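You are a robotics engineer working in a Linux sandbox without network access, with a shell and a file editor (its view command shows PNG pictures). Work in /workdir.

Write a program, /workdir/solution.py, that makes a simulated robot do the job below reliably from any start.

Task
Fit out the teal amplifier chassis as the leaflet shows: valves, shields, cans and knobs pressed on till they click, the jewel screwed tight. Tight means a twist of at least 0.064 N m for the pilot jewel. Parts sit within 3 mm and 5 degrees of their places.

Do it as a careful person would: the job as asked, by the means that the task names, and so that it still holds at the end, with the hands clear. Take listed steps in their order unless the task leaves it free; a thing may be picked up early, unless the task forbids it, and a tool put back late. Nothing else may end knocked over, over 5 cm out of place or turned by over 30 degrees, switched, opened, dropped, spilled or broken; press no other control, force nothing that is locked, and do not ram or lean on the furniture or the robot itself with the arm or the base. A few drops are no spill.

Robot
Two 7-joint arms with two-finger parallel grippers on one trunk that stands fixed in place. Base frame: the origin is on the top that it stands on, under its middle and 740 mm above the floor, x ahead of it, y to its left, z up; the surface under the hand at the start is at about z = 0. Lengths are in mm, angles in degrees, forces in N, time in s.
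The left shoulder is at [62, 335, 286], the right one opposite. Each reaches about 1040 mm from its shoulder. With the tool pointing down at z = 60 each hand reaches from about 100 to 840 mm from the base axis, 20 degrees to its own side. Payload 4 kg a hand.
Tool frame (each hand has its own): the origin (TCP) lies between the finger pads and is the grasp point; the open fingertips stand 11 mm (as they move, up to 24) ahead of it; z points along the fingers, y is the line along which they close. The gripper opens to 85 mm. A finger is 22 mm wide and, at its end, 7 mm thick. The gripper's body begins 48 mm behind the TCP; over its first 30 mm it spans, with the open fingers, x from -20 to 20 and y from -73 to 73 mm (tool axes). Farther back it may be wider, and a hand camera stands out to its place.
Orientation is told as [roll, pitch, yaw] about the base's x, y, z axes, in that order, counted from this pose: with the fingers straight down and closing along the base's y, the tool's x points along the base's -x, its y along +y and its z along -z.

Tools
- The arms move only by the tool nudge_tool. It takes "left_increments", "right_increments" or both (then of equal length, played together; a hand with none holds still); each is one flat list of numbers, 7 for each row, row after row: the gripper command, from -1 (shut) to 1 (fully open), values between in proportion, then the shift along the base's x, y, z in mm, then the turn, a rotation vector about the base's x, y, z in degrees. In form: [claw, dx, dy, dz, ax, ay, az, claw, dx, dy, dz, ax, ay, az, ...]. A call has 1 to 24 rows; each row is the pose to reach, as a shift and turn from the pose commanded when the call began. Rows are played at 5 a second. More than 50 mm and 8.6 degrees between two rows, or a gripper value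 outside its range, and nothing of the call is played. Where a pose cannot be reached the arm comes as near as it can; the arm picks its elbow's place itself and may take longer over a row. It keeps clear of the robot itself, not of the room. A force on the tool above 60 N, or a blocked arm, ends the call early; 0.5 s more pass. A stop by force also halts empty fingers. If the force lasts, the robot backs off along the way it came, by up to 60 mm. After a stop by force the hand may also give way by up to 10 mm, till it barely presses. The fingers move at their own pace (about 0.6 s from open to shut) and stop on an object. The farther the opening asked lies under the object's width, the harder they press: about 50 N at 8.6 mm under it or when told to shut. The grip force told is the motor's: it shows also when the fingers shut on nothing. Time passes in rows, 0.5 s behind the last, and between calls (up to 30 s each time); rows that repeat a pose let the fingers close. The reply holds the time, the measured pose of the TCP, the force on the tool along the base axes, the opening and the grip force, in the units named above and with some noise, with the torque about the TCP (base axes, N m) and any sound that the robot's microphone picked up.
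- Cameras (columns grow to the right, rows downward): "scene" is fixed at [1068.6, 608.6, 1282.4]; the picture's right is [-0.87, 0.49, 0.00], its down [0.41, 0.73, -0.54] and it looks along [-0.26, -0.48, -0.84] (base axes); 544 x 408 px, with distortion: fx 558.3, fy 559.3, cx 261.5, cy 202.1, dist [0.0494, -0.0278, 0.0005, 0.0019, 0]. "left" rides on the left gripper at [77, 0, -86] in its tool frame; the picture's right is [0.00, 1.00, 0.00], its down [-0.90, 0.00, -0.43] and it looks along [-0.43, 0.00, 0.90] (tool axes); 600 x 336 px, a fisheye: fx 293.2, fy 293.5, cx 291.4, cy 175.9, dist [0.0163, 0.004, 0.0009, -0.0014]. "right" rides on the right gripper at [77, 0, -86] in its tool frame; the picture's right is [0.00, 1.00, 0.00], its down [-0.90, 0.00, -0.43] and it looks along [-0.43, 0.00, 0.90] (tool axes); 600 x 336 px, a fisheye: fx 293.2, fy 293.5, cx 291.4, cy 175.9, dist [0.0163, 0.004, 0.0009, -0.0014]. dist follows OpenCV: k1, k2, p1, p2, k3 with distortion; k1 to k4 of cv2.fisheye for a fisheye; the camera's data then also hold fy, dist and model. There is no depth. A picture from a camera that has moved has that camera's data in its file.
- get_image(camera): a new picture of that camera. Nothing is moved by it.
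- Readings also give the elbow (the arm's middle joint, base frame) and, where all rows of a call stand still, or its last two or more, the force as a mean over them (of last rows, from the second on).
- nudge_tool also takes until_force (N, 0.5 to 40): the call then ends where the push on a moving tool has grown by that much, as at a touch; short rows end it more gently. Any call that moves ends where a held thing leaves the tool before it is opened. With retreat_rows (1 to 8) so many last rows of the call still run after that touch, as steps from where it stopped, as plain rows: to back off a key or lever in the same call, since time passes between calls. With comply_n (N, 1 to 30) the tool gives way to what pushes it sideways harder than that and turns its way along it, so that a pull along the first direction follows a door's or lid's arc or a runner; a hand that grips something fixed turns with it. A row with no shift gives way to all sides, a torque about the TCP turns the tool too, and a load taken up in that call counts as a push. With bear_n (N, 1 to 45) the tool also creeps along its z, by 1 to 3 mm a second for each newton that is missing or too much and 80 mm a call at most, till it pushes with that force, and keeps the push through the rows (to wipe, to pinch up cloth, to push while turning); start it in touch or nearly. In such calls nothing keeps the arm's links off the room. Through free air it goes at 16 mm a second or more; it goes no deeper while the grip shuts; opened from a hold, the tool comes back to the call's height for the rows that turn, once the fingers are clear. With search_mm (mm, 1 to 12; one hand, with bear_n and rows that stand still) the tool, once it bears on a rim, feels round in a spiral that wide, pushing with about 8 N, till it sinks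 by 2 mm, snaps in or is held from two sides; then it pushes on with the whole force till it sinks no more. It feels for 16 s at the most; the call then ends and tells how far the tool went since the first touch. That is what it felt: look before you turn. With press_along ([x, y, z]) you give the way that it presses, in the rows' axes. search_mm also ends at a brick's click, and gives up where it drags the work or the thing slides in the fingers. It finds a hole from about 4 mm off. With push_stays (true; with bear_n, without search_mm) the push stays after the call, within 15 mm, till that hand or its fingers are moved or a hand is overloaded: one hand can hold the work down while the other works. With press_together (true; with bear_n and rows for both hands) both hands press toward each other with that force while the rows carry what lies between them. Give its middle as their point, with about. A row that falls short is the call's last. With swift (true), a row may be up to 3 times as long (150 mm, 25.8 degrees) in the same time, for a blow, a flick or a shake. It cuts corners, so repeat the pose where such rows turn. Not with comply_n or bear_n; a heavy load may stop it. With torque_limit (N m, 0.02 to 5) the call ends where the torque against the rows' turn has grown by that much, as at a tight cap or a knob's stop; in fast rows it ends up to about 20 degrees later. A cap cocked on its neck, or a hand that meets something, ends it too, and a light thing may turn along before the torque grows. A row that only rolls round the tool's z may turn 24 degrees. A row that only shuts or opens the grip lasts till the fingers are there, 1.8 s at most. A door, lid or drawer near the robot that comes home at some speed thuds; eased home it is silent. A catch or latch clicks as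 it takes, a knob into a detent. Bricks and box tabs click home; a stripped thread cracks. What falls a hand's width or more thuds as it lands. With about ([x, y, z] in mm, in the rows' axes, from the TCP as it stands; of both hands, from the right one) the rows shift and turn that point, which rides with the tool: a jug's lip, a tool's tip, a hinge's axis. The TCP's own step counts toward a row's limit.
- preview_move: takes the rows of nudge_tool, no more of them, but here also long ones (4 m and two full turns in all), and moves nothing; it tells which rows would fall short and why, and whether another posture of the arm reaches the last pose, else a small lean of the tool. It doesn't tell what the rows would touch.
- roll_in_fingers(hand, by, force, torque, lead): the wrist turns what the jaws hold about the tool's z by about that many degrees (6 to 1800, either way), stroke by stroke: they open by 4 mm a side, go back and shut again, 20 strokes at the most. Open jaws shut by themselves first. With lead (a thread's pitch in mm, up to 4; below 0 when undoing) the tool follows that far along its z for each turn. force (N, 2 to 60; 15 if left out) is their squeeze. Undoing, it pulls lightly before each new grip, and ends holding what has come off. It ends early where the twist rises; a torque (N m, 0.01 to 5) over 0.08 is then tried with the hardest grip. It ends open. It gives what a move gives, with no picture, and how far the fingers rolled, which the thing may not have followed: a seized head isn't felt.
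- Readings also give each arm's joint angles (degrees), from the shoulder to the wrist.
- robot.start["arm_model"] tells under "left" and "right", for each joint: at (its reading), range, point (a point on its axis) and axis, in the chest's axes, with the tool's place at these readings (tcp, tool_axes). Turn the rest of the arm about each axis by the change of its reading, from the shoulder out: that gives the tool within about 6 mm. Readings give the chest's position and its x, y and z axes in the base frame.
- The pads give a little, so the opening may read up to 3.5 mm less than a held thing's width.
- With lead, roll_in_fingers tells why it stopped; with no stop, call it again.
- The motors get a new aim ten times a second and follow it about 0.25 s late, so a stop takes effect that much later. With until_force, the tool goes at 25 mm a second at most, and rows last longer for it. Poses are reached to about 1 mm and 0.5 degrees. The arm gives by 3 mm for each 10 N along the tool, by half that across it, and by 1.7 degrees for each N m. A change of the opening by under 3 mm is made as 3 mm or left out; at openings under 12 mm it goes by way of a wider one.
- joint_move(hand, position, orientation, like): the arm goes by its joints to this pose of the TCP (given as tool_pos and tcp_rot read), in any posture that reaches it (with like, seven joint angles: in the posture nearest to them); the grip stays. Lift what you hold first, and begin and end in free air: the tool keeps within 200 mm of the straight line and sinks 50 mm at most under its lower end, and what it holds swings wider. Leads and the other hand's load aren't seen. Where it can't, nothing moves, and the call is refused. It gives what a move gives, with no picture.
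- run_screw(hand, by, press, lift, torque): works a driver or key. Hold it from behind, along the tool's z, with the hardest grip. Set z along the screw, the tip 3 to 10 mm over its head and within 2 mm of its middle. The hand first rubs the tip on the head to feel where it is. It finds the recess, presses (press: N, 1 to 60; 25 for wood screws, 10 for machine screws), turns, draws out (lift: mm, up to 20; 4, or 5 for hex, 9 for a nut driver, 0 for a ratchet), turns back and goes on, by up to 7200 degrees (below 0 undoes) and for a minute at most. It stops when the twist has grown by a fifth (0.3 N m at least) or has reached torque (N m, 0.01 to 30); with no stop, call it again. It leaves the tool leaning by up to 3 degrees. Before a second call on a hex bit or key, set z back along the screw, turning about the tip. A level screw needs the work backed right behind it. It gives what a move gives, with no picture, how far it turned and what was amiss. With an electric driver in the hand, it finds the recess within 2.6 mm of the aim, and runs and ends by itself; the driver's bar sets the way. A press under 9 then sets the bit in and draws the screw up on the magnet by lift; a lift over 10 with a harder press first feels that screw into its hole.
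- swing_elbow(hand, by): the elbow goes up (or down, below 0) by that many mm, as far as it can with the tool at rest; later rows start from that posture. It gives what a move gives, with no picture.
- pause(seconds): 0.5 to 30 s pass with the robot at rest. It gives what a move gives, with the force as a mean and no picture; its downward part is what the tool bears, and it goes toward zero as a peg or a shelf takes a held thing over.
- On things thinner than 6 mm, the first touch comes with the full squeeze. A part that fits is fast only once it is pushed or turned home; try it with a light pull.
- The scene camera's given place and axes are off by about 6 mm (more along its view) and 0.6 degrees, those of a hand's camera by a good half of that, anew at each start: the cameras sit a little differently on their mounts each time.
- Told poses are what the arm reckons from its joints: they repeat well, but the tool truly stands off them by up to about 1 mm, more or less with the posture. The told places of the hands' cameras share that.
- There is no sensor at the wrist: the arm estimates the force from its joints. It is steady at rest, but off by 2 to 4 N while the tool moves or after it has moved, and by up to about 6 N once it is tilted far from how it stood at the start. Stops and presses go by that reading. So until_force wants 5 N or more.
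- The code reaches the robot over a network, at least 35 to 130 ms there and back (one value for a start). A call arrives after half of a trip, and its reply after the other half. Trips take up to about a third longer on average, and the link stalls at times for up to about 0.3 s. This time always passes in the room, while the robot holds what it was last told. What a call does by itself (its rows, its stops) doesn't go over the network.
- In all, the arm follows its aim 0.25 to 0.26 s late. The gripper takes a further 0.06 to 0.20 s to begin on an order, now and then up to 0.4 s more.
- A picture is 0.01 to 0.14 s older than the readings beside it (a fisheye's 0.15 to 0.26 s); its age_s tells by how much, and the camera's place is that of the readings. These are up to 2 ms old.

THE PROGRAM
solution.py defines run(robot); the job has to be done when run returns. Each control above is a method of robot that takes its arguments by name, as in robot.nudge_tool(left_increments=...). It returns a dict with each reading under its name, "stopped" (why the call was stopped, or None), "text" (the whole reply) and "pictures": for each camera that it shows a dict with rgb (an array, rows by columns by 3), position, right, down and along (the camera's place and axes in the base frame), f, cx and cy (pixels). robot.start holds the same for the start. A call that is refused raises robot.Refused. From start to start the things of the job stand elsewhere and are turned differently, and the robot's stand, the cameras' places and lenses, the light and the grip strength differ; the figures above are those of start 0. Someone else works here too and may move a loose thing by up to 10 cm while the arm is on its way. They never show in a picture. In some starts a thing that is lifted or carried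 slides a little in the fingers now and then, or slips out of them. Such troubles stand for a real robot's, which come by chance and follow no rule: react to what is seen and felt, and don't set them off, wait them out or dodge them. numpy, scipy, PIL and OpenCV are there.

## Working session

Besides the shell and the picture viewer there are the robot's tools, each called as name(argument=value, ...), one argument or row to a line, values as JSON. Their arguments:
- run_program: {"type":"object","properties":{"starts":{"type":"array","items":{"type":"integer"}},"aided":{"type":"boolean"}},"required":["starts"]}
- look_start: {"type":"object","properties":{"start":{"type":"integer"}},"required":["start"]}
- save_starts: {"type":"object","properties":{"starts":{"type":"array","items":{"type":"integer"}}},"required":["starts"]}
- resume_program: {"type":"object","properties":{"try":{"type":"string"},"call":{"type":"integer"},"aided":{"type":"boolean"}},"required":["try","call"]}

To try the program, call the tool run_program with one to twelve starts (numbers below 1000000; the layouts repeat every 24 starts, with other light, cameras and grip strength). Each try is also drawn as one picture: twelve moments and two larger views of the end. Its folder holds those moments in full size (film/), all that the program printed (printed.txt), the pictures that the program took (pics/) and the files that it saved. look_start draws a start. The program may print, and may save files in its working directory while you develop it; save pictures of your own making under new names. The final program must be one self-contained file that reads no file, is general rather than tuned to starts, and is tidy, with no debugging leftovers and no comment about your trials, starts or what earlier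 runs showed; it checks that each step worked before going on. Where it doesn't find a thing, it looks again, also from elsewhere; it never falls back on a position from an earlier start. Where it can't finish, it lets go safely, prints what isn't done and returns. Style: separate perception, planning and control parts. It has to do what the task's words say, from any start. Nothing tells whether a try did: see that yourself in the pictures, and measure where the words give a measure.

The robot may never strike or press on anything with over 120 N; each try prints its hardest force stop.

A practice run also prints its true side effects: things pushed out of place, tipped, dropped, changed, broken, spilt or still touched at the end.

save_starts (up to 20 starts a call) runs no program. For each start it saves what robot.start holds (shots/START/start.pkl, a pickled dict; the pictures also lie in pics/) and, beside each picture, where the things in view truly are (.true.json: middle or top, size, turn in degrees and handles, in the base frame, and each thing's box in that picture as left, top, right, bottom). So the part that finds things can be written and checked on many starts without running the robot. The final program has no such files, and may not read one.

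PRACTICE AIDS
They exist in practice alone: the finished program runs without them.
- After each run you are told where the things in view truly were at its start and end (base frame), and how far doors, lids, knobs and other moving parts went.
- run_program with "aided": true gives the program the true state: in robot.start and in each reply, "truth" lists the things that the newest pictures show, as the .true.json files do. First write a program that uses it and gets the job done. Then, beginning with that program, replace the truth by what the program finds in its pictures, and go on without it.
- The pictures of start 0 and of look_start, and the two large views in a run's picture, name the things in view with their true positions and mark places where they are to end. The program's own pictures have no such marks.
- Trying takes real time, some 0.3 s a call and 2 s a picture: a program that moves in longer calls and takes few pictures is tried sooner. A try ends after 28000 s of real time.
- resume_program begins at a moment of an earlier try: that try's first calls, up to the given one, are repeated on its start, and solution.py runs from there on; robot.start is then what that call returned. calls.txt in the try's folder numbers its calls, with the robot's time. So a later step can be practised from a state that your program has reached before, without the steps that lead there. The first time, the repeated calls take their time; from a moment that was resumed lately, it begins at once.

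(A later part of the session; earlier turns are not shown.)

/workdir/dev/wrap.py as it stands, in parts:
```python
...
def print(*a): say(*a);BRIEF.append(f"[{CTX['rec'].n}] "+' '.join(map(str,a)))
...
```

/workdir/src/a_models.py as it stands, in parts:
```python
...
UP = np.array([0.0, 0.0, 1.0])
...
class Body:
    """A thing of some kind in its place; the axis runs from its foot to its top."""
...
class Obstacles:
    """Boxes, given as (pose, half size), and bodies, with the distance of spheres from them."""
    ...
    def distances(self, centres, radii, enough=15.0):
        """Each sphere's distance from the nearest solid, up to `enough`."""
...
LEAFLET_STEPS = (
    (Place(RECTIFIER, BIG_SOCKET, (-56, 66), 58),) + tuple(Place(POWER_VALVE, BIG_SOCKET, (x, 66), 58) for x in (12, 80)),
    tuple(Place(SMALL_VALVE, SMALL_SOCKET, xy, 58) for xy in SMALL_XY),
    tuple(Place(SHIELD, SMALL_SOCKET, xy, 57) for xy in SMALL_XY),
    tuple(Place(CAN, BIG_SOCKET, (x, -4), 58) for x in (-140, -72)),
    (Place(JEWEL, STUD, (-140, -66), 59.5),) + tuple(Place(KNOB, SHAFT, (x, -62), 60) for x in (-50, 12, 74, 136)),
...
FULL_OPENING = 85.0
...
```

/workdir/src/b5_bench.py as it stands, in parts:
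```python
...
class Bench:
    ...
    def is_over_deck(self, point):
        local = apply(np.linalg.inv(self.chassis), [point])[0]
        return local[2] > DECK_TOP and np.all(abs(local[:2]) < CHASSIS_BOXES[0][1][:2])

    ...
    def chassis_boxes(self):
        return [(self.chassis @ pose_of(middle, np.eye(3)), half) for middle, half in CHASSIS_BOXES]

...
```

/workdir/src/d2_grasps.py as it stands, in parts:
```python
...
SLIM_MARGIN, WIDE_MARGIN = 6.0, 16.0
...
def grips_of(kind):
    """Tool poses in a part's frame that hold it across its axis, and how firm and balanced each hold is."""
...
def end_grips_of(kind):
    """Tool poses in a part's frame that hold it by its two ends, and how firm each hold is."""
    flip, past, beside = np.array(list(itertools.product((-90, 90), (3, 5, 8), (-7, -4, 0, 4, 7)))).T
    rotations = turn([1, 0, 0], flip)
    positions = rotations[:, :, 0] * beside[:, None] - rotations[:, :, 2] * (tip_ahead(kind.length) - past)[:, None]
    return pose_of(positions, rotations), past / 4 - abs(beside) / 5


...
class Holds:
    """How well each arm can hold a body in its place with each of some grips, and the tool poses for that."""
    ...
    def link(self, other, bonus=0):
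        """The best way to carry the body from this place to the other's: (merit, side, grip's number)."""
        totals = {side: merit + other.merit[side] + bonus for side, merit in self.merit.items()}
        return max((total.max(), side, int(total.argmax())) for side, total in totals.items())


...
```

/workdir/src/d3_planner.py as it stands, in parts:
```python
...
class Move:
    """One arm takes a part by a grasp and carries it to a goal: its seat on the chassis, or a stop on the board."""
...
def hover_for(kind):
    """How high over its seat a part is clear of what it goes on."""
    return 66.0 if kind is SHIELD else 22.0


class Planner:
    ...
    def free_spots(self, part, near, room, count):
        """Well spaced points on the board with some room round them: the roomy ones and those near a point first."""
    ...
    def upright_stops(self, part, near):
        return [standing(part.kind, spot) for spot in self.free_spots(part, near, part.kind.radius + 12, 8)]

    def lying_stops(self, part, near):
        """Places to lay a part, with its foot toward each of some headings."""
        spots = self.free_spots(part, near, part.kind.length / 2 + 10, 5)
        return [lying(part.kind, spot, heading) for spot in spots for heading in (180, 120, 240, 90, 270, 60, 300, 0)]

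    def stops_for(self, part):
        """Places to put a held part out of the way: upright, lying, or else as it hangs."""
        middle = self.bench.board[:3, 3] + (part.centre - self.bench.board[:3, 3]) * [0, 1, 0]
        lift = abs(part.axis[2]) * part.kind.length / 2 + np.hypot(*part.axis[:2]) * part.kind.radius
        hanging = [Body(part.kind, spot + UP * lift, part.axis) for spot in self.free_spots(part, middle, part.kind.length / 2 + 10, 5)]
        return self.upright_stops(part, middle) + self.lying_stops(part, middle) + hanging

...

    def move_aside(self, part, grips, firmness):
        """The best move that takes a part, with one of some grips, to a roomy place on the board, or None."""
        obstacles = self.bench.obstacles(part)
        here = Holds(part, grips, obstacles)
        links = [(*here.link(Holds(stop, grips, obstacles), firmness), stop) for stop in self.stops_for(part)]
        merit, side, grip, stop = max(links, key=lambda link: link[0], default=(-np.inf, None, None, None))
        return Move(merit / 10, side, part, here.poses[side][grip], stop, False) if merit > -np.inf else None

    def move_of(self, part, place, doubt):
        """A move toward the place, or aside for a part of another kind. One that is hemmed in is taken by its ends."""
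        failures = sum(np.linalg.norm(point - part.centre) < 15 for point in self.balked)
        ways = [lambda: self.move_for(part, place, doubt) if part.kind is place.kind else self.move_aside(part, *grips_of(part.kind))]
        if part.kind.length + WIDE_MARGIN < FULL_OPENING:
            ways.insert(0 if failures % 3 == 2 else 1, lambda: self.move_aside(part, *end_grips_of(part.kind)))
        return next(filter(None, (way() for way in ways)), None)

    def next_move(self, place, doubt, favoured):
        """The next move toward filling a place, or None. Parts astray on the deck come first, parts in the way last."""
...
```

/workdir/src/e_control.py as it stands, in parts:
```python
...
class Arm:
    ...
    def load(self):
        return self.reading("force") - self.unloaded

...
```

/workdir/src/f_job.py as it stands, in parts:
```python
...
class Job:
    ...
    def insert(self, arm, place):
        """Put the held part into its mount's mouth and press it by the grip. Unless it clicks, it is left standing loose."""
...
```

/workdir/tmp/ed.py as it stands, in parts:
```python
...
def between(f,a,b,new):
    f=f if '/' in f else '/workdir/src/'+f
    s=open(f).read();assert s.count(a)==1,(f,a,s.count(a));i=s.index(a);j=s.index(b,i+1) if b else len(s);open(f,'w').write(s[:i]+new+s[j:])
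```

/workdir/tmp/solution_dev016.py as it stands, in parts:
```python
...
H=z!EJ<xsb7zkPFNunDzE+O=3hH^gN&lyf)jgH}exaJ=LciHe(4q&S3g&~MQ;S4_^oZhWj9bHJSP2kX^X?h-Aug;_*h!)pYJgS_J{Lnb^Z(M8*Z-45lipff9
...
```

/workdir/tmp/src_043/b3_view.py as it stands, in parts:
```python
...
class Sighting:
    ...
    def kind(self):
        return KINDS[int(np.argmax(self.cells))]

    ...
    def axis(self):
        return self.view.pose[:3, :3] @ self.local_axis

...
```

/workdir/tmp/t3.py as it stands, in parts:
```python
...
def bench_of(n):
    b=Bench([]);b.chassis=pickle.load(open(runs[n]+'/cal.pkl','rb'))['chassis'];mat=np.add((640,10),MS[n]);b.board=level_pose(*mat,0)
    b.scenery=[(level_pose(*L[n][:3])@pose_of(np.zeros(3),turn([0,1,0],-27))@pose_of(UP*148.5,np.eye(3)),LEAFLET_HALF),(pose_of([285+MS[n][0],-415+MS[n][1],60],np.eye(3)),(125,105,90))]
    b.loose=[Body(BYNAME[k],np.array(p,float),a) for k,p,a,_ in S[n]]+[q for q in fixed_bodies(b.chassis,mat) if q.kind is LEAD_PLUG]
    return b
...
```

```bash
cd /workdir; cat src/b5_bench.py src/c_kinematics.py src/d1_routes.py
```

```text
def settle(body, views):
    """A body that nearly stands on one of its ends or lies on the table, the board or the deck is taken to do so exactly."""
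    for level in (0, BOARD_TOP, DECK_TOP):
        spot = (*body.centre[:2], level)
        on_end = Body(body.kind, standing(body.kind, spot).centre, np.copysign(UP, body.axis[2]))
        for ideal, turns in ((on_end, 0.01), (lying(body.kind, spot, heading_of(body.axis)), 10)):
            if abs(ideal.centre[2] - body.centre[2]) < 2.2 and angle_between(ideal.axis, body.axis) < 450 / body.kind.length:
                fitted = fit_body(ideal, views, (3, 3, 0.01, 0.01, turns), reaches=(2.5,))[0]
                return Body(body.kind, fitted.centre, fitted.axis, body.sureness, body.evidence)
    return body


def find_leaflet(views):
    """The box of the leaflet, which leans back from an edge on the table."""
    shares = np.array(list(itertools.product([0], *[(-1.12, -0.92, -0.4, 0, 0.4, 0.92, 1.12)] * 2)))
    signs = np.where(abs(shares).max(axis=1) < 1, 1, -1)
    lean = pose_of(np.zeros(3), turn([0, 1, 0], -LEAFLET_LEAN)) @ pose_of(UP * LEAFLET_HALF[2], np.eye(3))
    trials = np.array(list(itertools.product(range(150, 850, 40), range(-400, 401, 50), range(-80, 81, 10))), float)
    for step in (12, 4, 1.5, 0):
        poses = level_pose(*trials.T) @ lean
        points, votes = apply(poses, shares * LEAFLET_HALF), 0
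        for view in views:
            chance, shown = view.sample(view.chance_of("leaflet"), points)
            votes = votes + (shown * (chance - 0.3 * (signs > 0))) @ signs
        trials = trials[np.argmax(votes)] + np.array(list(itertools.product(range(-3, 4), repeat=3))) * [step, step, step / 4]
    return [(poses[np.argmax(votes)], LEAFLET_HALF)] if votes.max() > 12 else []


def find_cloth(views):
    """Boxes, strip by strip and layer upon layer, round the space that the views show to be filled with cloth."""
    columns = np.array(list(itertools.product(range(60, 1000, 10), range(-700, 700, 10))), np.float32)
    boxes = []
    for height in range(15, 230, 30):
        points = np.column_stack([columns, np.full(len(columns), height)])
        chances, shown = np.array([view.sample(view.chance_of("cloth"), points) for view in views]).transpose(1, 0, 2)
        columns = columns[(chances * shown).sum(axis=0) > np.maximum(0.75 * shown.sum(axis=0), 1.3)]
        for strip in np.unique(columns[:, 0] // 20):
            members = columns[columns[:, 0] // 20 == strip]
            low, high = members.min(axis=0), members.max(axis=0)
            boxes.append((pose_of((*(low + high) / 2, height), np.eye(3)), (*(high - low) / 2 + 9, 22)))
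    return boxes


class Bench:
    """What is known of the workplace: the poses of chassis and board, the scenery, the loose things and the fitted parts."""

    def __init__(self, cameras):
        self.chassis, self.board, self.tracker = None, None, Tracker(cameras)
        self.scenery, self.loose, self.fitted = [], [], []

    @property
    def part_count(self):
        return len(self.fitted) + sum(body.kind in PART_KINDS for body in self.loose)

    def seat(self, place):
        return place.seated.moved(self.chassis)

    def is_over_deck(self, point):
        local = apply(np.linalg.inv(self.chassis), [point])[0]
        return local[2] > DECK_TOP and np.all(abs(local[:2]) < CHASSIS_BOXES[0][1][:2])

    def part_in(self, place):
        """The loose part that stands in the mouth of a place's mount, or None."""
        offsets = {part: part.centre - self.seat(place).centre for part in self.loose if part.kind is place.kind}
        return next((part for part, offset in offsets.items() if np.hypot(*offset[:2]) < 5 and offset[2] < 5), None)

    def landmarks(self):
        """What shows at each of the chassis' places, in its own frame."""
        return list({**MOUNTS, **{place.xy: place.seated for place in self.fitted}}.values())

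    def chassis_boxes(self):
        return [(self.chassis @ pose_of(middle, np.eye(3)), half) for middle, half in CHASSIS_BOXES]

    def obstacles(self, without=None, floor=True):
        boxes = self.chassis_boxes() + self.scenery
        if floor:
            boxes += [(pose_of((0, 0, LEAD_THICKNESS - 500), np.eye(3)), (2000, 2000, 500)),
                      (shifted(self.board, UP * BOARD_HALF[2]), BOARD_HALF)]
            boxes += [(level_pose(*plug.at(-25)[:2], heading_of(plug.axis)), LEAD_RISE_HALF)
                      for plug in self.loose if plug.kind is LEAD_PLUG]
        bodies = [body.moved(self.chassis) for body in self.landmarks()] + [ring.moved(self.board) for ring in BOARD_RINGS]
        return Obstacles(boxes, bodies + [body for body in self.loose if body is not without])

    def locate_chassis(self, views):
        """Find the chassis in views of the whole bench. False if it doesn't show."""
        chassis, landmarks = find_layout(self.landmarks(), views)
        if landmarks >= 7:
            self.compare_chassis(fit_layout(chassis, self.landmarks(), views)[0])
        return landmarks >= 7

    def compare_chassis(self, pose):
        """Take a rough pose of the chassis for true if it is far from the one that has been tracked."""
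        middles = [body.centre for body in MOUNTS.values()]
        if self.chassis is None or np.median(np.linalg.norm(apply(pose, middles) - apply(self.chassis, middles), axis=1)) > 4.5:
            self.chassis = pose
            self.tracker.loosen(Tracker.NUDGE)

    def track_chassis(self, view, reaches=(8, 3, 1.5)):
        self.chassis = self.tracker.correct(self.chassis, self.landmarks(), view, reaches)

    def locate_furniture(self, views):
        """Find the board and the scenery in views of the whole bench. False if the board doesn't show."""
        board, rings = find_layout(BOARD_RINGS, views)
        if rings >= 4:
            self.board, self.scenery = fit_layout(board, BOARD_RINGS, views)[0], find_leaflet(views) + find_cloth(views)
        return rings >= 4

    def loosen_near(self, poses, spheres):
        """Count as loose again the fitted parts that some spheres may have touched; of two in one place, the outer one."""
        outer = [place for place in {place.xy: place for place in self.fitted}.values()
                 if place.kind is not JEWEL and not any(map(self.seat(place).overlaps, self.loose))]
        gaps = [Obstacles(bodies=[self.seat(place)]).gap(poses, spheres, 40).min() for place in outer]
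        for place, gap in zip(outer, gaps):
            if gap < max(min(gaps), 0) + 10:
                self.fitted.remove(place)
                self.loose.append(self.seat(place))

    def refit_chassis(self, view):
        """Refine the chassis' pose by a close view. False if the view shows that the chassis stands far from it."""
        pose, explained = fit_layout(self.chassis, self.landmarks(), [view], (12, 6, 2.5))
        landmarks = [body.moved(pose) for body in self.landmarks()]
        bare, shown = view.sample(view.chance_of("background"), [body.centre for body in landmarks])
        traced = sum(len(view.outline_near(body, 12)) for body in landmarks)
        if bare[shown].sum() > 0.3 * shown.sum() + 0.7 or explained < 0.4 * traced - 10:
            return False
        if explained > max(0.75 * traced, 100):
            self.compare_chassis(pose)
        self.track_chassis(view)
        return True

    def check_fitted(self, views):
        """Strike out the fitted parts whose mounts the views show to be bare."""
        for place in list(self.fitted):
            mouth = MOUNTS[place.xy].moved(self.chassis).at(place.mount.length)
            chances = [chance for chance, shown in (view.sample(view.chance_of(place.mount), mouth) for view in views) if shown]
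            if sum(chance > 0.7 for chance in chances) >= max(2, 0.3 * len(chances)):
                self.fitted.remove(place)

    def _backing(self, body, views):
        """For each view that shows a body's place, how well it bears the body out."""
        points = body.at(np.array([0.3, 0.5, 0.7]) * body.kind.length)
        screen, result = Obstacles(self.chassis_boxes() + self.scenery), []
        for view in views:
            chance, shown = view.sample(view.part_chance if body.kind in PART_KINDS else view.chance_of(body.kind), points)
            sight = body.centre + np.arange(15, 150, 8)[:, None] * unit(view.eye - body.centre)
            if shown[1] and screen.distances(sight, 0).min() > 0:
                result.append(chance[shown].mean())
        return result

    def update(self, views):
        """Take in the loose things that the views show, and forget those that they show to be gone. Returns the former."""
        sightings = [s for view in views for s in view.sightings
                     if s.kind in (*PART_KINDS, LEAD_PLUG) and np.linalg.norm(s.at_height(60) - view.eye) < view.range]
        taken = [body.moved(self.chassis) for body in self.landmarks() if body.kind in PART_KINDS]
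        found = []
        for group in match_sightings(sightings):
            body = settle(body_from(group, [s.view for s in group]), [s.view for s in group])
            backing = self._backing(body, views)
            rivals = [other for other in taken if (body.kind, other.kind) != (SHIELD, SMALL_VALVE)] + found
            if body.evidence > 30 and backing and np.mean(backing) > 0.55 and not any(map(body.overlaps, rivals)):
                found.append(body)
        for old in self.loose:
            for body in filter(old.overlaps, found):
                if body.kind is old.kind:
                    body.sureness += np.clip(old.sureness, 0, 0.7) * (body.axis @ old.axis)
                    body.axis, body.sureness = np.copysign(1, body.sureness) * body.axis, abs(body.sureness)
        kept = [(old, self._backing(old, views)) for old in self.loose if not any(map(old.overlaps, found))]
        self.loose = found + [old for old, backing in kept if len(backing) < 2 or max(backing) > 0.5]
        return found


# ======================================================================================
# Planning
# ======================================================================================

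SHOULDERS = {"left": np.array([61.0, 333.0, 286.0]), "right": np.array([61.0, -333.0, 286.0])}
UPPER_ARM, FOREARM, WRIST_TO_TCP = 421.0, 314.3, 309.5
LONGEST_REACH = 728.0


class Posture:
    """The elbow-up posture of an arm for one tool pose or many.

    `least_bend` is what is left of the wrist's bend wherever the elbow swings; at zero the wrist may turn inside out.
    """

    def __init__(self, side, poses):
        z = poses[..., :3, 2]
        self.wrist = poses[..., :3, 3] - WRIST_TO_TCP * z
        span = self.wrist - SHOULDERS[side]
        self.reach = np.linalg.norm(span, axis=-1)
        along = np.clip((UPPER_ARM ** 2 - FOREARM ** 2 + self.reach ** 2) / (2 * self.reach), 0, UPPER_ARM)
        level = unit(np.cross(UP, span))
        self.elbow = (SHOULDERS[side] + along[..., None] * unit(span)
                      + np.sqrt(UPPER_ARM ** 2 - along ** 2)[..., None] * np.cross(unit(span), level))
        forearm = unit(self.wrist - self.elbow)
        hinge = unit(np.cross(forearm, z))
        back = -poses[..., :3, 1]
        self.stoop = 90 - angle_between(self.elbow - SHOULDERS[side], np.cross(level, UP))
        self.sense = np.sign(SHOULDERS[side][1])
        self.ahead, self.across, self.heading = span[..., 0], -self.sense * poses[..., 1, 3], heading_of(span)
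        self.fold = angle_between(self.elbow - SHOULDERS[side], forearm)
        self.swing = np.degrees(np.arctan2(dot(np.cross(level, hinge), forearm), dot(level, hinge)))
        self.bend = angle_between(forearm, z)
        self.least_bend = angle_between(span, z) - angle_between(span, forearm)
        self.twist = np.degrees(np.arctan2(dot(np.cross(hinge, back), z), dot(hinge, back)))

    @property
    def joints(self):
        return np.stack([-self.sense * self.heading, self.stoop, 0 * self.stoop, self.fold, self.sense * self.swing,
                         self.bend, self.sense * self.twist], axis=-1)

    @property
    def ease(self):
        """Distance from the nearest limit, in degrees or thirds of a centimetre; below 0 is out of reach."""
        return np.min([(LONGEST_REACH - self.reach) / 3, (self.ahead - 90) / 3, (330 - self.across) / 3, self.stoop - 14,
                       135 - self.fold, 113 - self.bend, self.least_bend - 8, 168 - abs(self.twist)], axis=0)


def hand_spheres(opening, held=None):
    """Spheres (x, y, z, radius) in the tool frame that fill the fingers, the rest of the hand and what it holds."""
    tip, half = tip_ahead(opening), opening / 2
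    finger = [(x, half + y, tip - 0.5, 0.5) for x in (-10.5, 0, 10.5) for y in (0.5, 6.5)]
    finger += [(x, half + 3.5, tip - back, 3.5) for x in (-7.5, 0, 7.5) for back in (4, 11, 18, 26, 34)]
    finger += [(x, half + 9.5, tip - back, 3.5) for x in (-6, 6) for back in (11, 20, 30)]
    finger += [(x, half + 7, tip - 45, 7) for x in (-10, 10)] + [(x, half + 19, tip - 48, 7) for x in (-6, 6)]
    knuckle, rocker = np.array([half + 19, tip - 48]), np.array([50 + opening / 7.5, -66 - opening / 4])
    finger += [(x, *(knuckle + share * (rocker - knuckle)), 8 + 2 * share) for x in (-6, 6) for share in (0.25, 0.5, 0.75, 1)]
    finger += [(x, (half + 7) * (1 - share) + 13 * share, (tip - 45) * (1 - share) - 80 * share, 7)
               for x in (-12, 12) for share in (0.25, 0.5)]
    rest = [(0, y, -69, 21) for y in (-20, 0, 20)] + [(0, y, -92, 21) for y in (-26, 26)]
    rest += [(0, 0, -z, 40) for z in (128, 160, 195)] + [(0, 0, -z, 47) for z in (235, 275, 310)]
    rest += [(-46, y, -z, 13) for y in (-9, 9) for z in (95, 116)] + [(52, 0, -118, 13)]
    rest += [(x, y, -z, 14) for y in (-6, 6) for x, z in ((73, 102), (84, 96), (80, 114), (91, 108))]
    rest += [(66, y, -157, 19) for y in (-30, 0, 30)]
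    spheres = finger + [(x, -y, z, r) for x, y, z, r in finger] + [(x, y, z, r + 4) for x, y, z, r in rest]
    if held:
        radius, length = held.kind.radius, held.kind.length
        spheres += [(*centre, radius) for centre in held.at(np.linspace(0.6 * radius, length - 0.6 * radius, 7))]
    return np.array(spheres)


def is_open_above(poses, spheres, obstacles):
    """For each tool pose, whether nothing hangs over the hand, so that it can come and go straight from above."""
    return np.all([obstacles.gap(shifted(poses, UP * rise), spheres, 8) > rise / 40 for rise in range(40, 241, 40)], axis=0)


def limb_gap(side, poses, obstacles, enough=15.0):
    """For each tool pose, the least distance of the forearm and the upper arm from the obstacles."""
    posture, gaps = Posture(side, poses), []
    for end, radius in ((posture.wrist, 62), (SHOULDERS[side], 78)):
        limb = posture.elbow[..., None, :] + np.arange(0, 0.81, 0.1)[:, None] * (end - posture.elbow)[..., None, :]
        gaps.append(obstacles.distances(limb, radius, enough).min(axis=-1))
    return np.min(gaps, axis=0)


def arm_gap(side, poses, spheres, obstacles):
    """For each tool pose, the least distance of the hand's spheres and of the arm from the obstacles."""
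    return np.minimum(obstacles.gap(poses, spheres), limb_gap(side, poses, obstacles))


def split_turn(rotation):
    """A tool's orientation as a lean from straight down (a rotation vector) after a turn about the vertical."""
    z = rotation[:, 2]
    lean = unit(np.cross(-UP, z)) * angle_between(-UP, z)
    level = Rotation.from_rotvec(-lean, degrees=True).as_matrix() @ rotation @ TOOL_DOWN
    return lean, heading_of(level[:, 0])


def glide(start, goal, step=12.0, turn_step=2.4, extra_turns=0):
    """Poses from start (left out) to goal in a straight line, with so many whole extra turns about the vertical."""
    (lean_a, yaw_a), (lean_b, yaw_b) = split_turn(start[:3, :3]), split_turn(goal[:3, :3])
    yaw = wrap(yaw_b - yaw_a) + 360 * extra_turns
    shift = goal[:3, 3] - start[:3, 3]
    count = int(np.ceil(max(np.linalg.norm(shift) / step, np.hypot(yaw, 1.15 * np.linalg.norm(lean_b - lean_a)) / turn_step, 1)))
    share = np.arange(1, count + 1) / count
    leans = Rotation.from_rotvec(lean_a + share[:, None] * (lean_b - lean_a), degrees=True).as_matrix()
    return pose_of(start[:3, 3] + share[:, None] * shift, leans @ turn(UP, yaw_a + share * yaw) @ TOOL_DOWN)


def within_reach(side, poses, reach=LONGEST_REACH):
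    """The poses, drawn level toward the shoulder till the wrist is within some reach of it."""
    span = Posture(side, poses).wrist - SHOULDERS[side]
    level = span * (1 - UP)
    excess = np.linalg.norm(level, axis=-1) - np.sqrt(np.maximum(reach ** 2 - span[..., 2] ** 2, 0))
    return shifted(poses, -unit(level) * np.maximum(excess, 0)[..., None])


def twists_along(side, poses, twist):
    """The last joint's angle along a path that begins with it at `twist`."""
    return twist + np.cumsum(wrap(np.diff(Posture(side, poses).twist, prepend=twist)))


def legs_through(side, corners, twist):
    """Glides from corner to corner that turn the way round that the last joint allows, and that joint's angles."""
    legs, twists = [], [twist]
    for start, goal in itertools.pairwise(corners):
        turns = round(twists_along(side, glide(start, goal), twists[-1])[-1] / 360)
        legs.append(within_reach(side, glide(start, goal, extra_turns=turns)))
        twists.extend(twists_along(side, legs[-1], twists[-1]))
    return legs, np.array(twists)


def plan_route(side, start, goal, twist, spheres, obstacles):
    """Legs of a free way from start to goal, as low as may be: up, across and down. None if there is none.

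    Where the straight way across strains the arm, the route passes a point halfway with the tool upright.
    """
    ends = np.array([start, goal])
    needed = arm_gap(side, ends, spheres, obstacles) - 0.5
    enough_ease, routes = min(Posture(side, ends).ease.min(), 0) - 2, []
    for detour, rise in itertools.product((False, True), (0, 25, 50, 80, 120, 170, 230, 300)):
        corners = list(shifted(ends, UP * np.maximum(ends[:, 2, 3].min() + rise - ends[:, 2, 3], 0)[:, None]))
        if detour:
            across = np.concatenate(legs_through(side, corners, twist)[0])
            middle = across[len(across) // 2]
            corners.insert(1, within_reach(side, pose_of(middle[:3, 3], turn(UP, split_turn(middle[:3, :3])[1]) @ TOOL_DOWN), 640))
        legs, twists = legs_through(side, [start, *corners, goal], twist)
        path = np.concatenate(legs)
        away = np.linalg.norm(path[:, None, :3, 3] - ends[:, :3, 3], axis=-1)
        gaps, wanted = arm_gap(side, path, spheres, obstacles), np.minimum((needed + np.maximum(away - 40, 0) / 8).min(axis=1), 12)
        if np.all(gaps >= np.minimum(wanted, wanted / 3)):
            ease = min(Posture(side, path).ease.min(), 172 - abs(twists[1:]).max(), enough_ease)
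            scraping = max(-gaps[len(legs[0]) - 1:-len(legs[-1])].min(), 0)
            routes.append((ease + min((gaps - wanted).min(), 0) - 20 * scraping, legs))
            if routes[-1][0] >= enough_ease:
                break
    return max(routes, key=lambda route: route[0])[1] if routes else None


def camera_aimed(target, direction, distance, yaw):
    """The tool pose whose camera sees the target from a direction, at the middle of the picture's free part."""
    rotation = turn(UP, yaw) @ TOOL_DOWN
    sight = rotation @ CAMERA_IN_TOOL[:3, :3] @ unit([0, -0.12, 1])
    lean = unit(np.cross(sight, -direction)) * angle_between(sight, -direction)[..., None]
    rotation = Rotation.from_rotvec(lean, degrees=True).as_matrix() @ rotation
    return pose_of(target + np.asarray(distance)[..., None] * direction - rotation @ CAMERA_IN_TOOL[:3, 3], rotation)


def plan_look(side, start, target, wanted, distance, spheres, obstacles, used=()):
    """A tool pose near `start` that shows the target from about the wanted direction, and not from a used one.

    Returns the pose, the direction and the camera's distance, or None.
    """
    azimuth, slant, yaw, stretch = np.array(list(itertools.product(range(0, 360, 20), (8, 22, 36, 48), range(0, 360, 30), (1, 1.25)))).T
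    directions = turn(UP, azimuth) @ turn([0, 1, 0], slant) @ UP
    poses = camera_aimed(target, directions, distance * stretch, yaw)
    turning = np.linalg.norm(turn_vector(poses[:, :3, :3] @ start[:3, :3].T), axis=1)
    lean = angle_between(poses[:, :3, 2], -UP)
    cost = angle_between(directions, wanted) + turning / 10 + 60 * (stretch - 1) + lean / 8
    for direction in used:
        cost += 3 * np.maximum(32 - angle_between(directions, direction), 0)
    order = np.argsort(cost)
    order = order[(Posture(side, poses[order]).ease > 5) & (lean[order] < 52)]
    for batch in np.array_split(order, 8):
        ends = np.linspace(0.15, 0.9, 12)[:, None] * distance * directions[batch, None]
        free = (arm_gap(side, poses[batch], spheres, obstacles) > 13) & (obstacles.distances(target + ends, 0).min(axis=1) > -8)
        free[free] = is_open_above(poses[batch[free]], spheres + [0, 0, 0, 12], obstacles)
        if free.any():
            best = batch[np.argmax(free)]
            return poses[best], directions[best], distance * stretch[best]
    return None
```

```bash
cd /workdir; cat tmp/ed.py; python3 - <<'EOF'
import sys;sys.path.insert(0,'tmp')
from ed import *
f='src/d3_planner.py'
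s=open(f).read()
old=s[s.index('    def stops_for(self, part):'):s.index('    def move_aside(self')]
new='''    def unturned_stops(self, part, near):
        """Places to set a part down in the attitude that it has."""
        lift = abs(part.axis[2]) * part.kind.length / 2 + np.hypot(*part.axis[:2]) * part.kind.radius
        return [Body(part.kind, spot + UP * lift, part.axis) for spot in self.free_spots(part, near, part.kind.length / 2 + 10, 5)]

    def stops_for(self, part):
        """Places to put a held part out of the way: upright, lying, or else as it hangs."""
        middle = self.bench.board[:3, 3] + (part.centre - self.bench.board[:3, 3]) * [0, 1, 0]
        return self.upright_stops(part, middle) + self.lying_stops(part, middle) + self.unturned_stops(part, middle)

    def move_for(self, part, place, doubt=0.0):
        """The first move of the best chain that brings a part to a place, or None. Doubt varies the choice of grip."""
        obstacles, seat = self.bench.obstacles(part), self.bench.seat(place)
        grips, firmness = grips_of(part.kind)
        firmness = firmness + doubt * self.chance.standard_normal(len(grips))
        here = Holds(part, grips, obstacles)
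        if max(merit.max() for merit in here.merit.values()) == -np.inf:
            return None

        def chain(start, target, outlook, cost):
            """A chain is as good as its worst move, less a cost for each stop, and for seating a part that rests askew."""
            merit, side, grip = start.link(target, firmness)
            charge = cost or (0 if start.body.rests_flat else 2 * self.COST_OF_STOP)
            return Move(min(merit, outlook) + merit / 50 - charge, side, part, start.poses[side][grip], target.body, cost == 0)

        targets = [(Holds(seat, grips, obstacles, hover_for(place.kind) + 10), np.inf, 0)]
        best, near = chain(here, *targets[0]), (part.centre + seat.centre) / 2
        for tier, stops in enumerate((self.upright_stops, self.lying_stops, self.unturned_stops), 1):
            if best.merit > self.GOOD_MERIT - (tier - 1) ** 2 * 2 * self.COST_OF_STOP:
                break
            onward = list(targets)
            for stop in stops(part, near):
                there = Holds(stop, grips, obstacles)
                outlook = max(chain(there, *target).merit for target in onward)
                if outlook > -np.inf:
                    targets.append((there, outlook, self.COST_OF_STOP + (tier - 1)))
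                    best = max(best, chain(here, *targets[-1]), key=lambda move: move.merit)
                    if best.merit > self.GOOD_MERIT - tier * self.COST_OF_STOP + 1:
                        break
        return best if best.merit > -np.inf else None

'''
open(f,'w').write(s.replace(old,new))
EOF
head -n 30 dev/label.py | head -n 12; cd tmp; timeout 500 python3 mc.py 1 400 4 | tail -n 40
```

```text
def sub(f,a,b):
    f=f if '/' in f else '/workdir/src/'+f
    s=open(f).read();assert s.count(a)==1,(f,a,s.count(a));open(f,'w').write(s.replace(a,b))
def between(f,a,b,new):
    f=f if '/' in f else '/workdir/src/'+f
    s=open(f).read();assert s.count(a)==1,(f,a,s.count(a));i=s.index(a);j=s.index(b,i+1) if b else len(s);open(f,'w').write(s[:i]+new+s[j:])
"""renders id maps for pictures from a scene of Bodies"""
from lib import *
RAYS=LENS.rays(np.stack(np.meshgrid(np.arange(600.),np.arange(336.)),-1))
LEAF,CLOTH=len(KINDS)+1,len(KINDS)+2
CLOTHP=pickle.load(open('/workdir/tmp/cloth.pkl','rb'))
SOCKET_WALL={BIG_SOCKET:Kind('w',(((0,16.5),(11.9,16.5)),)),SMALL_SOCKET:Kind('w',(((0,11.2),(7.9,11.2)),))}
def cast(body,d):
    """depth of rays d from the origin on a body given in the camera frame"""
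    a=body.axis;o=-body.at(0);oh=o@a;dh=d@a;op=o-oh*a;dp=d-dh[:,None]*a
    A0=dot(dp,dp);B0=dp@op;C0=op@op;best=np.full(len(d),np.inf)
    with np.errstate(all='ignore'):
        for piece in body.kind.pieces:
11 control knob deck down [681.  -7.  67.] [-16. -66.] -180 !
1 control knob bench down [ 333. -263.   10.] [-257. -223.] -180 !
22 pilot jewel bench up [ 350. -346.   11.] [-240. -306.] 0 !
0 pilot jewel deck lie [547. -12.  68.] [-40. -29.] 151 !
15 control knob deck up [685. -44.  67.] [46. 21.] 0 !
22 control knob deck up [ 578. -229.   67.] [-155.   25.] 0 !
13 control knob deck up [ 573. -131.   67.] [107.  60.] 0 !
2 control knob deck down [762.  38.  67.] [-77.  38.] -180 !
7 control knob deck down [609.  32.  67.] [-27.   6.] -180 !
9 control knob bench down [841. 144.  22.] [151.  84.] -180 !
14 control knob bench down [678. 429.  10.] [ 88. 469.] -180 !
19 control knob deck down [527. -15.  67.] [113.  50.] -180 !
19 control knob deck down [658. -18.  67.] [-19.  41.] -180 !
8 control knob deck down [562. 125.  67.] [114.  54.] -180 !
2 pilot jewel deck lie [579.  56.  69.] [105.  26.] 144 !
23 control knob deck down [619. -25.  67.] [-51. -15.] -180 !
13 pilot jewel deck up [583.  69.  68.] [-92.  37.] 0 !
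10 control knob bench up [348.  43.  10.] [-242.  -17.] 0 !
4 pilot jewel deck lie [657. -42.  68.] [65. 38.] 82 !
1 control knob deck down [ 572. -147.   67.] [-6. 45.] -180 !
20 control knob bench lie [ 653. -506.   12.] [  63. -466.] 60 !
5 control knob bench down [ 717. -449.   10.] [  77. -459.] -180 !
6 control knob bench down [720. 219.  22.] [ 80. 209.] -180 !
('control knob', 'bench', 'down') {'LUS': 21, '!': 5, 'HLUS': 3, 'LLUS': 5, 'LS': 2, 'HLS': 1}
('control knob', 'bench', 'lie') {'US': 20, 'LUS': 12, 'LLUS': 1, '!': 1}
('control knob', 'bench', 'up') {'S': 12, '!': 1}
('control knob', 'deck', 'down') {'!': 8, 'LUS': 5, 'HLUS': 1}
('control knob', 'deck', 'lie') {'LUS': 4}
('control knob', 'deck', 'up') {'!': 3, 'S': 4}
('pilot jewel', 'bench', 'lie') {'US': 3, 'LUS': 11}
('pilot jewel', 'bench', 'up') {'S': 6, '!': 1}
('pilot jewel', 'deck', 'lie') {'!': 3, 'US': 1, 'LUS': 1}
('pilot jewel', 'deck', 'up') {'S': 3, '!': 1}
```

```bash
cd /workdir/tmp; cat > mc2.py <<'EOF'
from t3 import *
bad=pickle.load(open(sys.argv[1],'rb'))
ALL=[p for st in LEAFLET_STEPS for p in st]
for n,pls,c,a,s in bad:
    b=bench_of(n);pl=[[p for p in ALL if (p.kind.name,p.xy)==q][0] for q in pls];place=pl[0];b.fitted=pl[1:]
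    if b.is_over_deck(c): continue
    for p in pl: b.loose.remove([q for q in b.loose if q.kind is p.kind][0])
    part=Body(place.kind,c,a);b.loose.append(part);O=b.obstacles(part)
    grips,f=grips_of(part.kind);H=Holds(part,grips,O);H0=Holds(part,grips,Obstacles())
    d={k:round(float(Obstacles([x]).distances(c[None],0,300)[0])) for k,x in zip(('deck','t1','t2','leaf','cloth'),b.chassis_boxes()+b.scenery)}
    print(n,c.round(),a.round(),{k:int((m>-np.inf).sum()) for k,m in H.merit.items()},{k:int((m>-np.inf).sum()) for k,m in H0.merit.items()},d,round(float(b.obstacles(part,False).distances(c[None],0,300)[0])))
EOF
python3 mc2.py mc1.pkl
```

```text
1 [ 333. -263.   10.] [-0. -0. -1.] {'left': 0, 'right': 0} {'left': 191, 'right': 137} {'deck': 79, 't1': 300, 't2': 105, 'leaf': 15, 'cloth': 97} 15
22 [ 350. -346.   11.] [0. 0. 1.] {'left': 0, 'right': 0} {'left': 20, 'right': 141} {'deck': 176, 't1': 197, 't2': 300, 'leaf': 120, 'cloth': 14} 14
9 [841. 144.  22.] [-0. -0. -1.] {'left': 16, 'right': 0} {'left': 168, 'right': 86} {'deck': 21, 't1': 258, 't2': 46, 'leaf': 300, 'cloth': 300} 21
14 [678. 429.  10.] [-0. -0. -1.] {'left': 0, 'right': 0} {'left': 191, 'right': 0} {'deck': 268, 't1': 300, 't2': 286, 'leaf': 300, 'cloth': 300} 14
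10 [348.  43.  10.] [0. 0. 1.] {'left': 0, 'right': 0} {'left': 191, 'right': 191} {'deck': 63, 't1': 93, 't2': 300, 'leaf': 23, 'cloth': 300} 23
20 [ 653. -506.   12.] [1. 1. 0.] {'left': 0, 'right': 0} {'left': 0, 'right': 378} {'deck': 251, 't1': 300, 't2': 268, 'leaf': 300, 'cloth': 293} 38
5 [ 717. -449.   10.] [-0. -0. -1.] {'left': 0, 'right': 0} {'left': 0, 'right': 191} {'deck': 260, 't1': 300, 't2': 276, 'leaf': 300, 'cloth': 300} 25
6 [720. 219.  22.] [-0. -0. -1.] {'left': 56, 'right': 8} {'left': 191, 'right': 128} {'deck': 24, 't1': 300, 't2': 157, 'leaf': 300, 'cloth': 300} 24
```

```bash
cd /workdir; python3 - <<'EOF'
import sys;sys.path.insert(0,'tmp')
from ed import *
between('d3_planner.py','    def move_of(self','    def next_move(self','''    def move_of(self, part, place, doubt):
        """A move of a part toward the place, or else aside. One that is hemmed in is taken by its ends."""
        failures = sum(np.linalg.norm(point - part.centre) < 15 for point in self.balked)
        ways = [lambda: part.kind is place.kind and self.move_for(part, place, doubt),
                lambda: self.move_aside(part, *grips_of(part.kind))]
        if part.kind.length + WIDE_MARGIN < FULL_OPENING:
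            ways.insert(0 if failures % 3 == 2 else 2, lambda: self.move_aside(part, *end_grips_of(part.kind)))
        return next(filter(None, (way() for way in ways)), None)

''')
EOF
cd tmp; timeout 560 python3 mc.py 2 480 all | tail -n 50
```

```text
2 pilot jewel deck lie [640.  45.  69.] [44. 35.] 87 !
10 control knob deck up [437.  44.  67.] [-158.   26.] 0 !
8 capacitor can deck down [581. -71.  86.] [-82.  35.] -180 !
23 capacitor can deck lie [558. -47.  73.] [-95.  32.] -48 !
0 capacitor can deck down [563.  67.  86.] [-6. 44.] -180 !
10 valve shield bench lie [333. 329.  14.] [-257.  269.] 122 !
18 capacitor can deck down [571.  75.  86.] [64. 45.] -180 !
('capacitor can', 'bench', 'lie') {'LS': 13, 'US': 3, 'S': 20, 'LLS': 1}
('capacitor can', 'deck', 'down') {'HLS': 1, 'LS': 4, '!': 3, 'LLS': 1}
('capacitor can', 'deck', 'lie') {'S': 4, '!': 1}
('control knob', 'bench', 'down') {'LUS': 13, 'LS': 1, 'HLLUS': 1}
('control knob', 'bench', 'lie') {'LUS': 8, 'US': 7, 'LLUS': 1}
('control knob', 'bench', 'up') {'S': 6}
('control knob', 'deck', 'down') {'LUS': 2}
('control knob', 'deck', 'lie') {'LUS': 1}
('control knob', 'deck', 'up') {'S': 4, '!': 1}
('pilot jewel', 'bench', 'lie') {'S': 1, 'LUS': 5}
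('pilot jewel', 'bench', 'up') {'S': 2}
('pilot jewel', 'deck', 'lie') {'!': 1}
('pilot jewel', 'deck', 'up') {'S': 1}
('power valve', 'bench', 'lie') {'S': 16, 'US': 1, 'LS': 4}
('power valve', 'deck', 'lie') {'S': 2, 'LS': 1, 'US': 1}
('rectifier valve', 'bench', 'lie') {'US': 1, 'S': 4, 'LS': 1}
('rectifier valve', 'deck', 'lie') {'S': 1}
('small valve', 'bench', 'lie') {'S': 19, 'LLS': 3, 'LS': 18, 'US': 4}
('small valve', 'deck', 'lie') {'LS': 5, 'S': 5}
('valve shield', 'bench', 'down') {'LS': 7}
('valve shield', 'bench', 'lie') {'LUS': 1, 'S': 6, 'LS': 9, 'US': 1, '!': 1}
('valve shield', 'bench', 'up') {'S': 8}
('valve shield', 'deck', 'down') {'LUS': 1, 'LS': 5}
('valve shield', 'deck', 'lie') {'S': 2, 'US': 1}
('valve shield', 'deck', 'up') {'S': 2}
```

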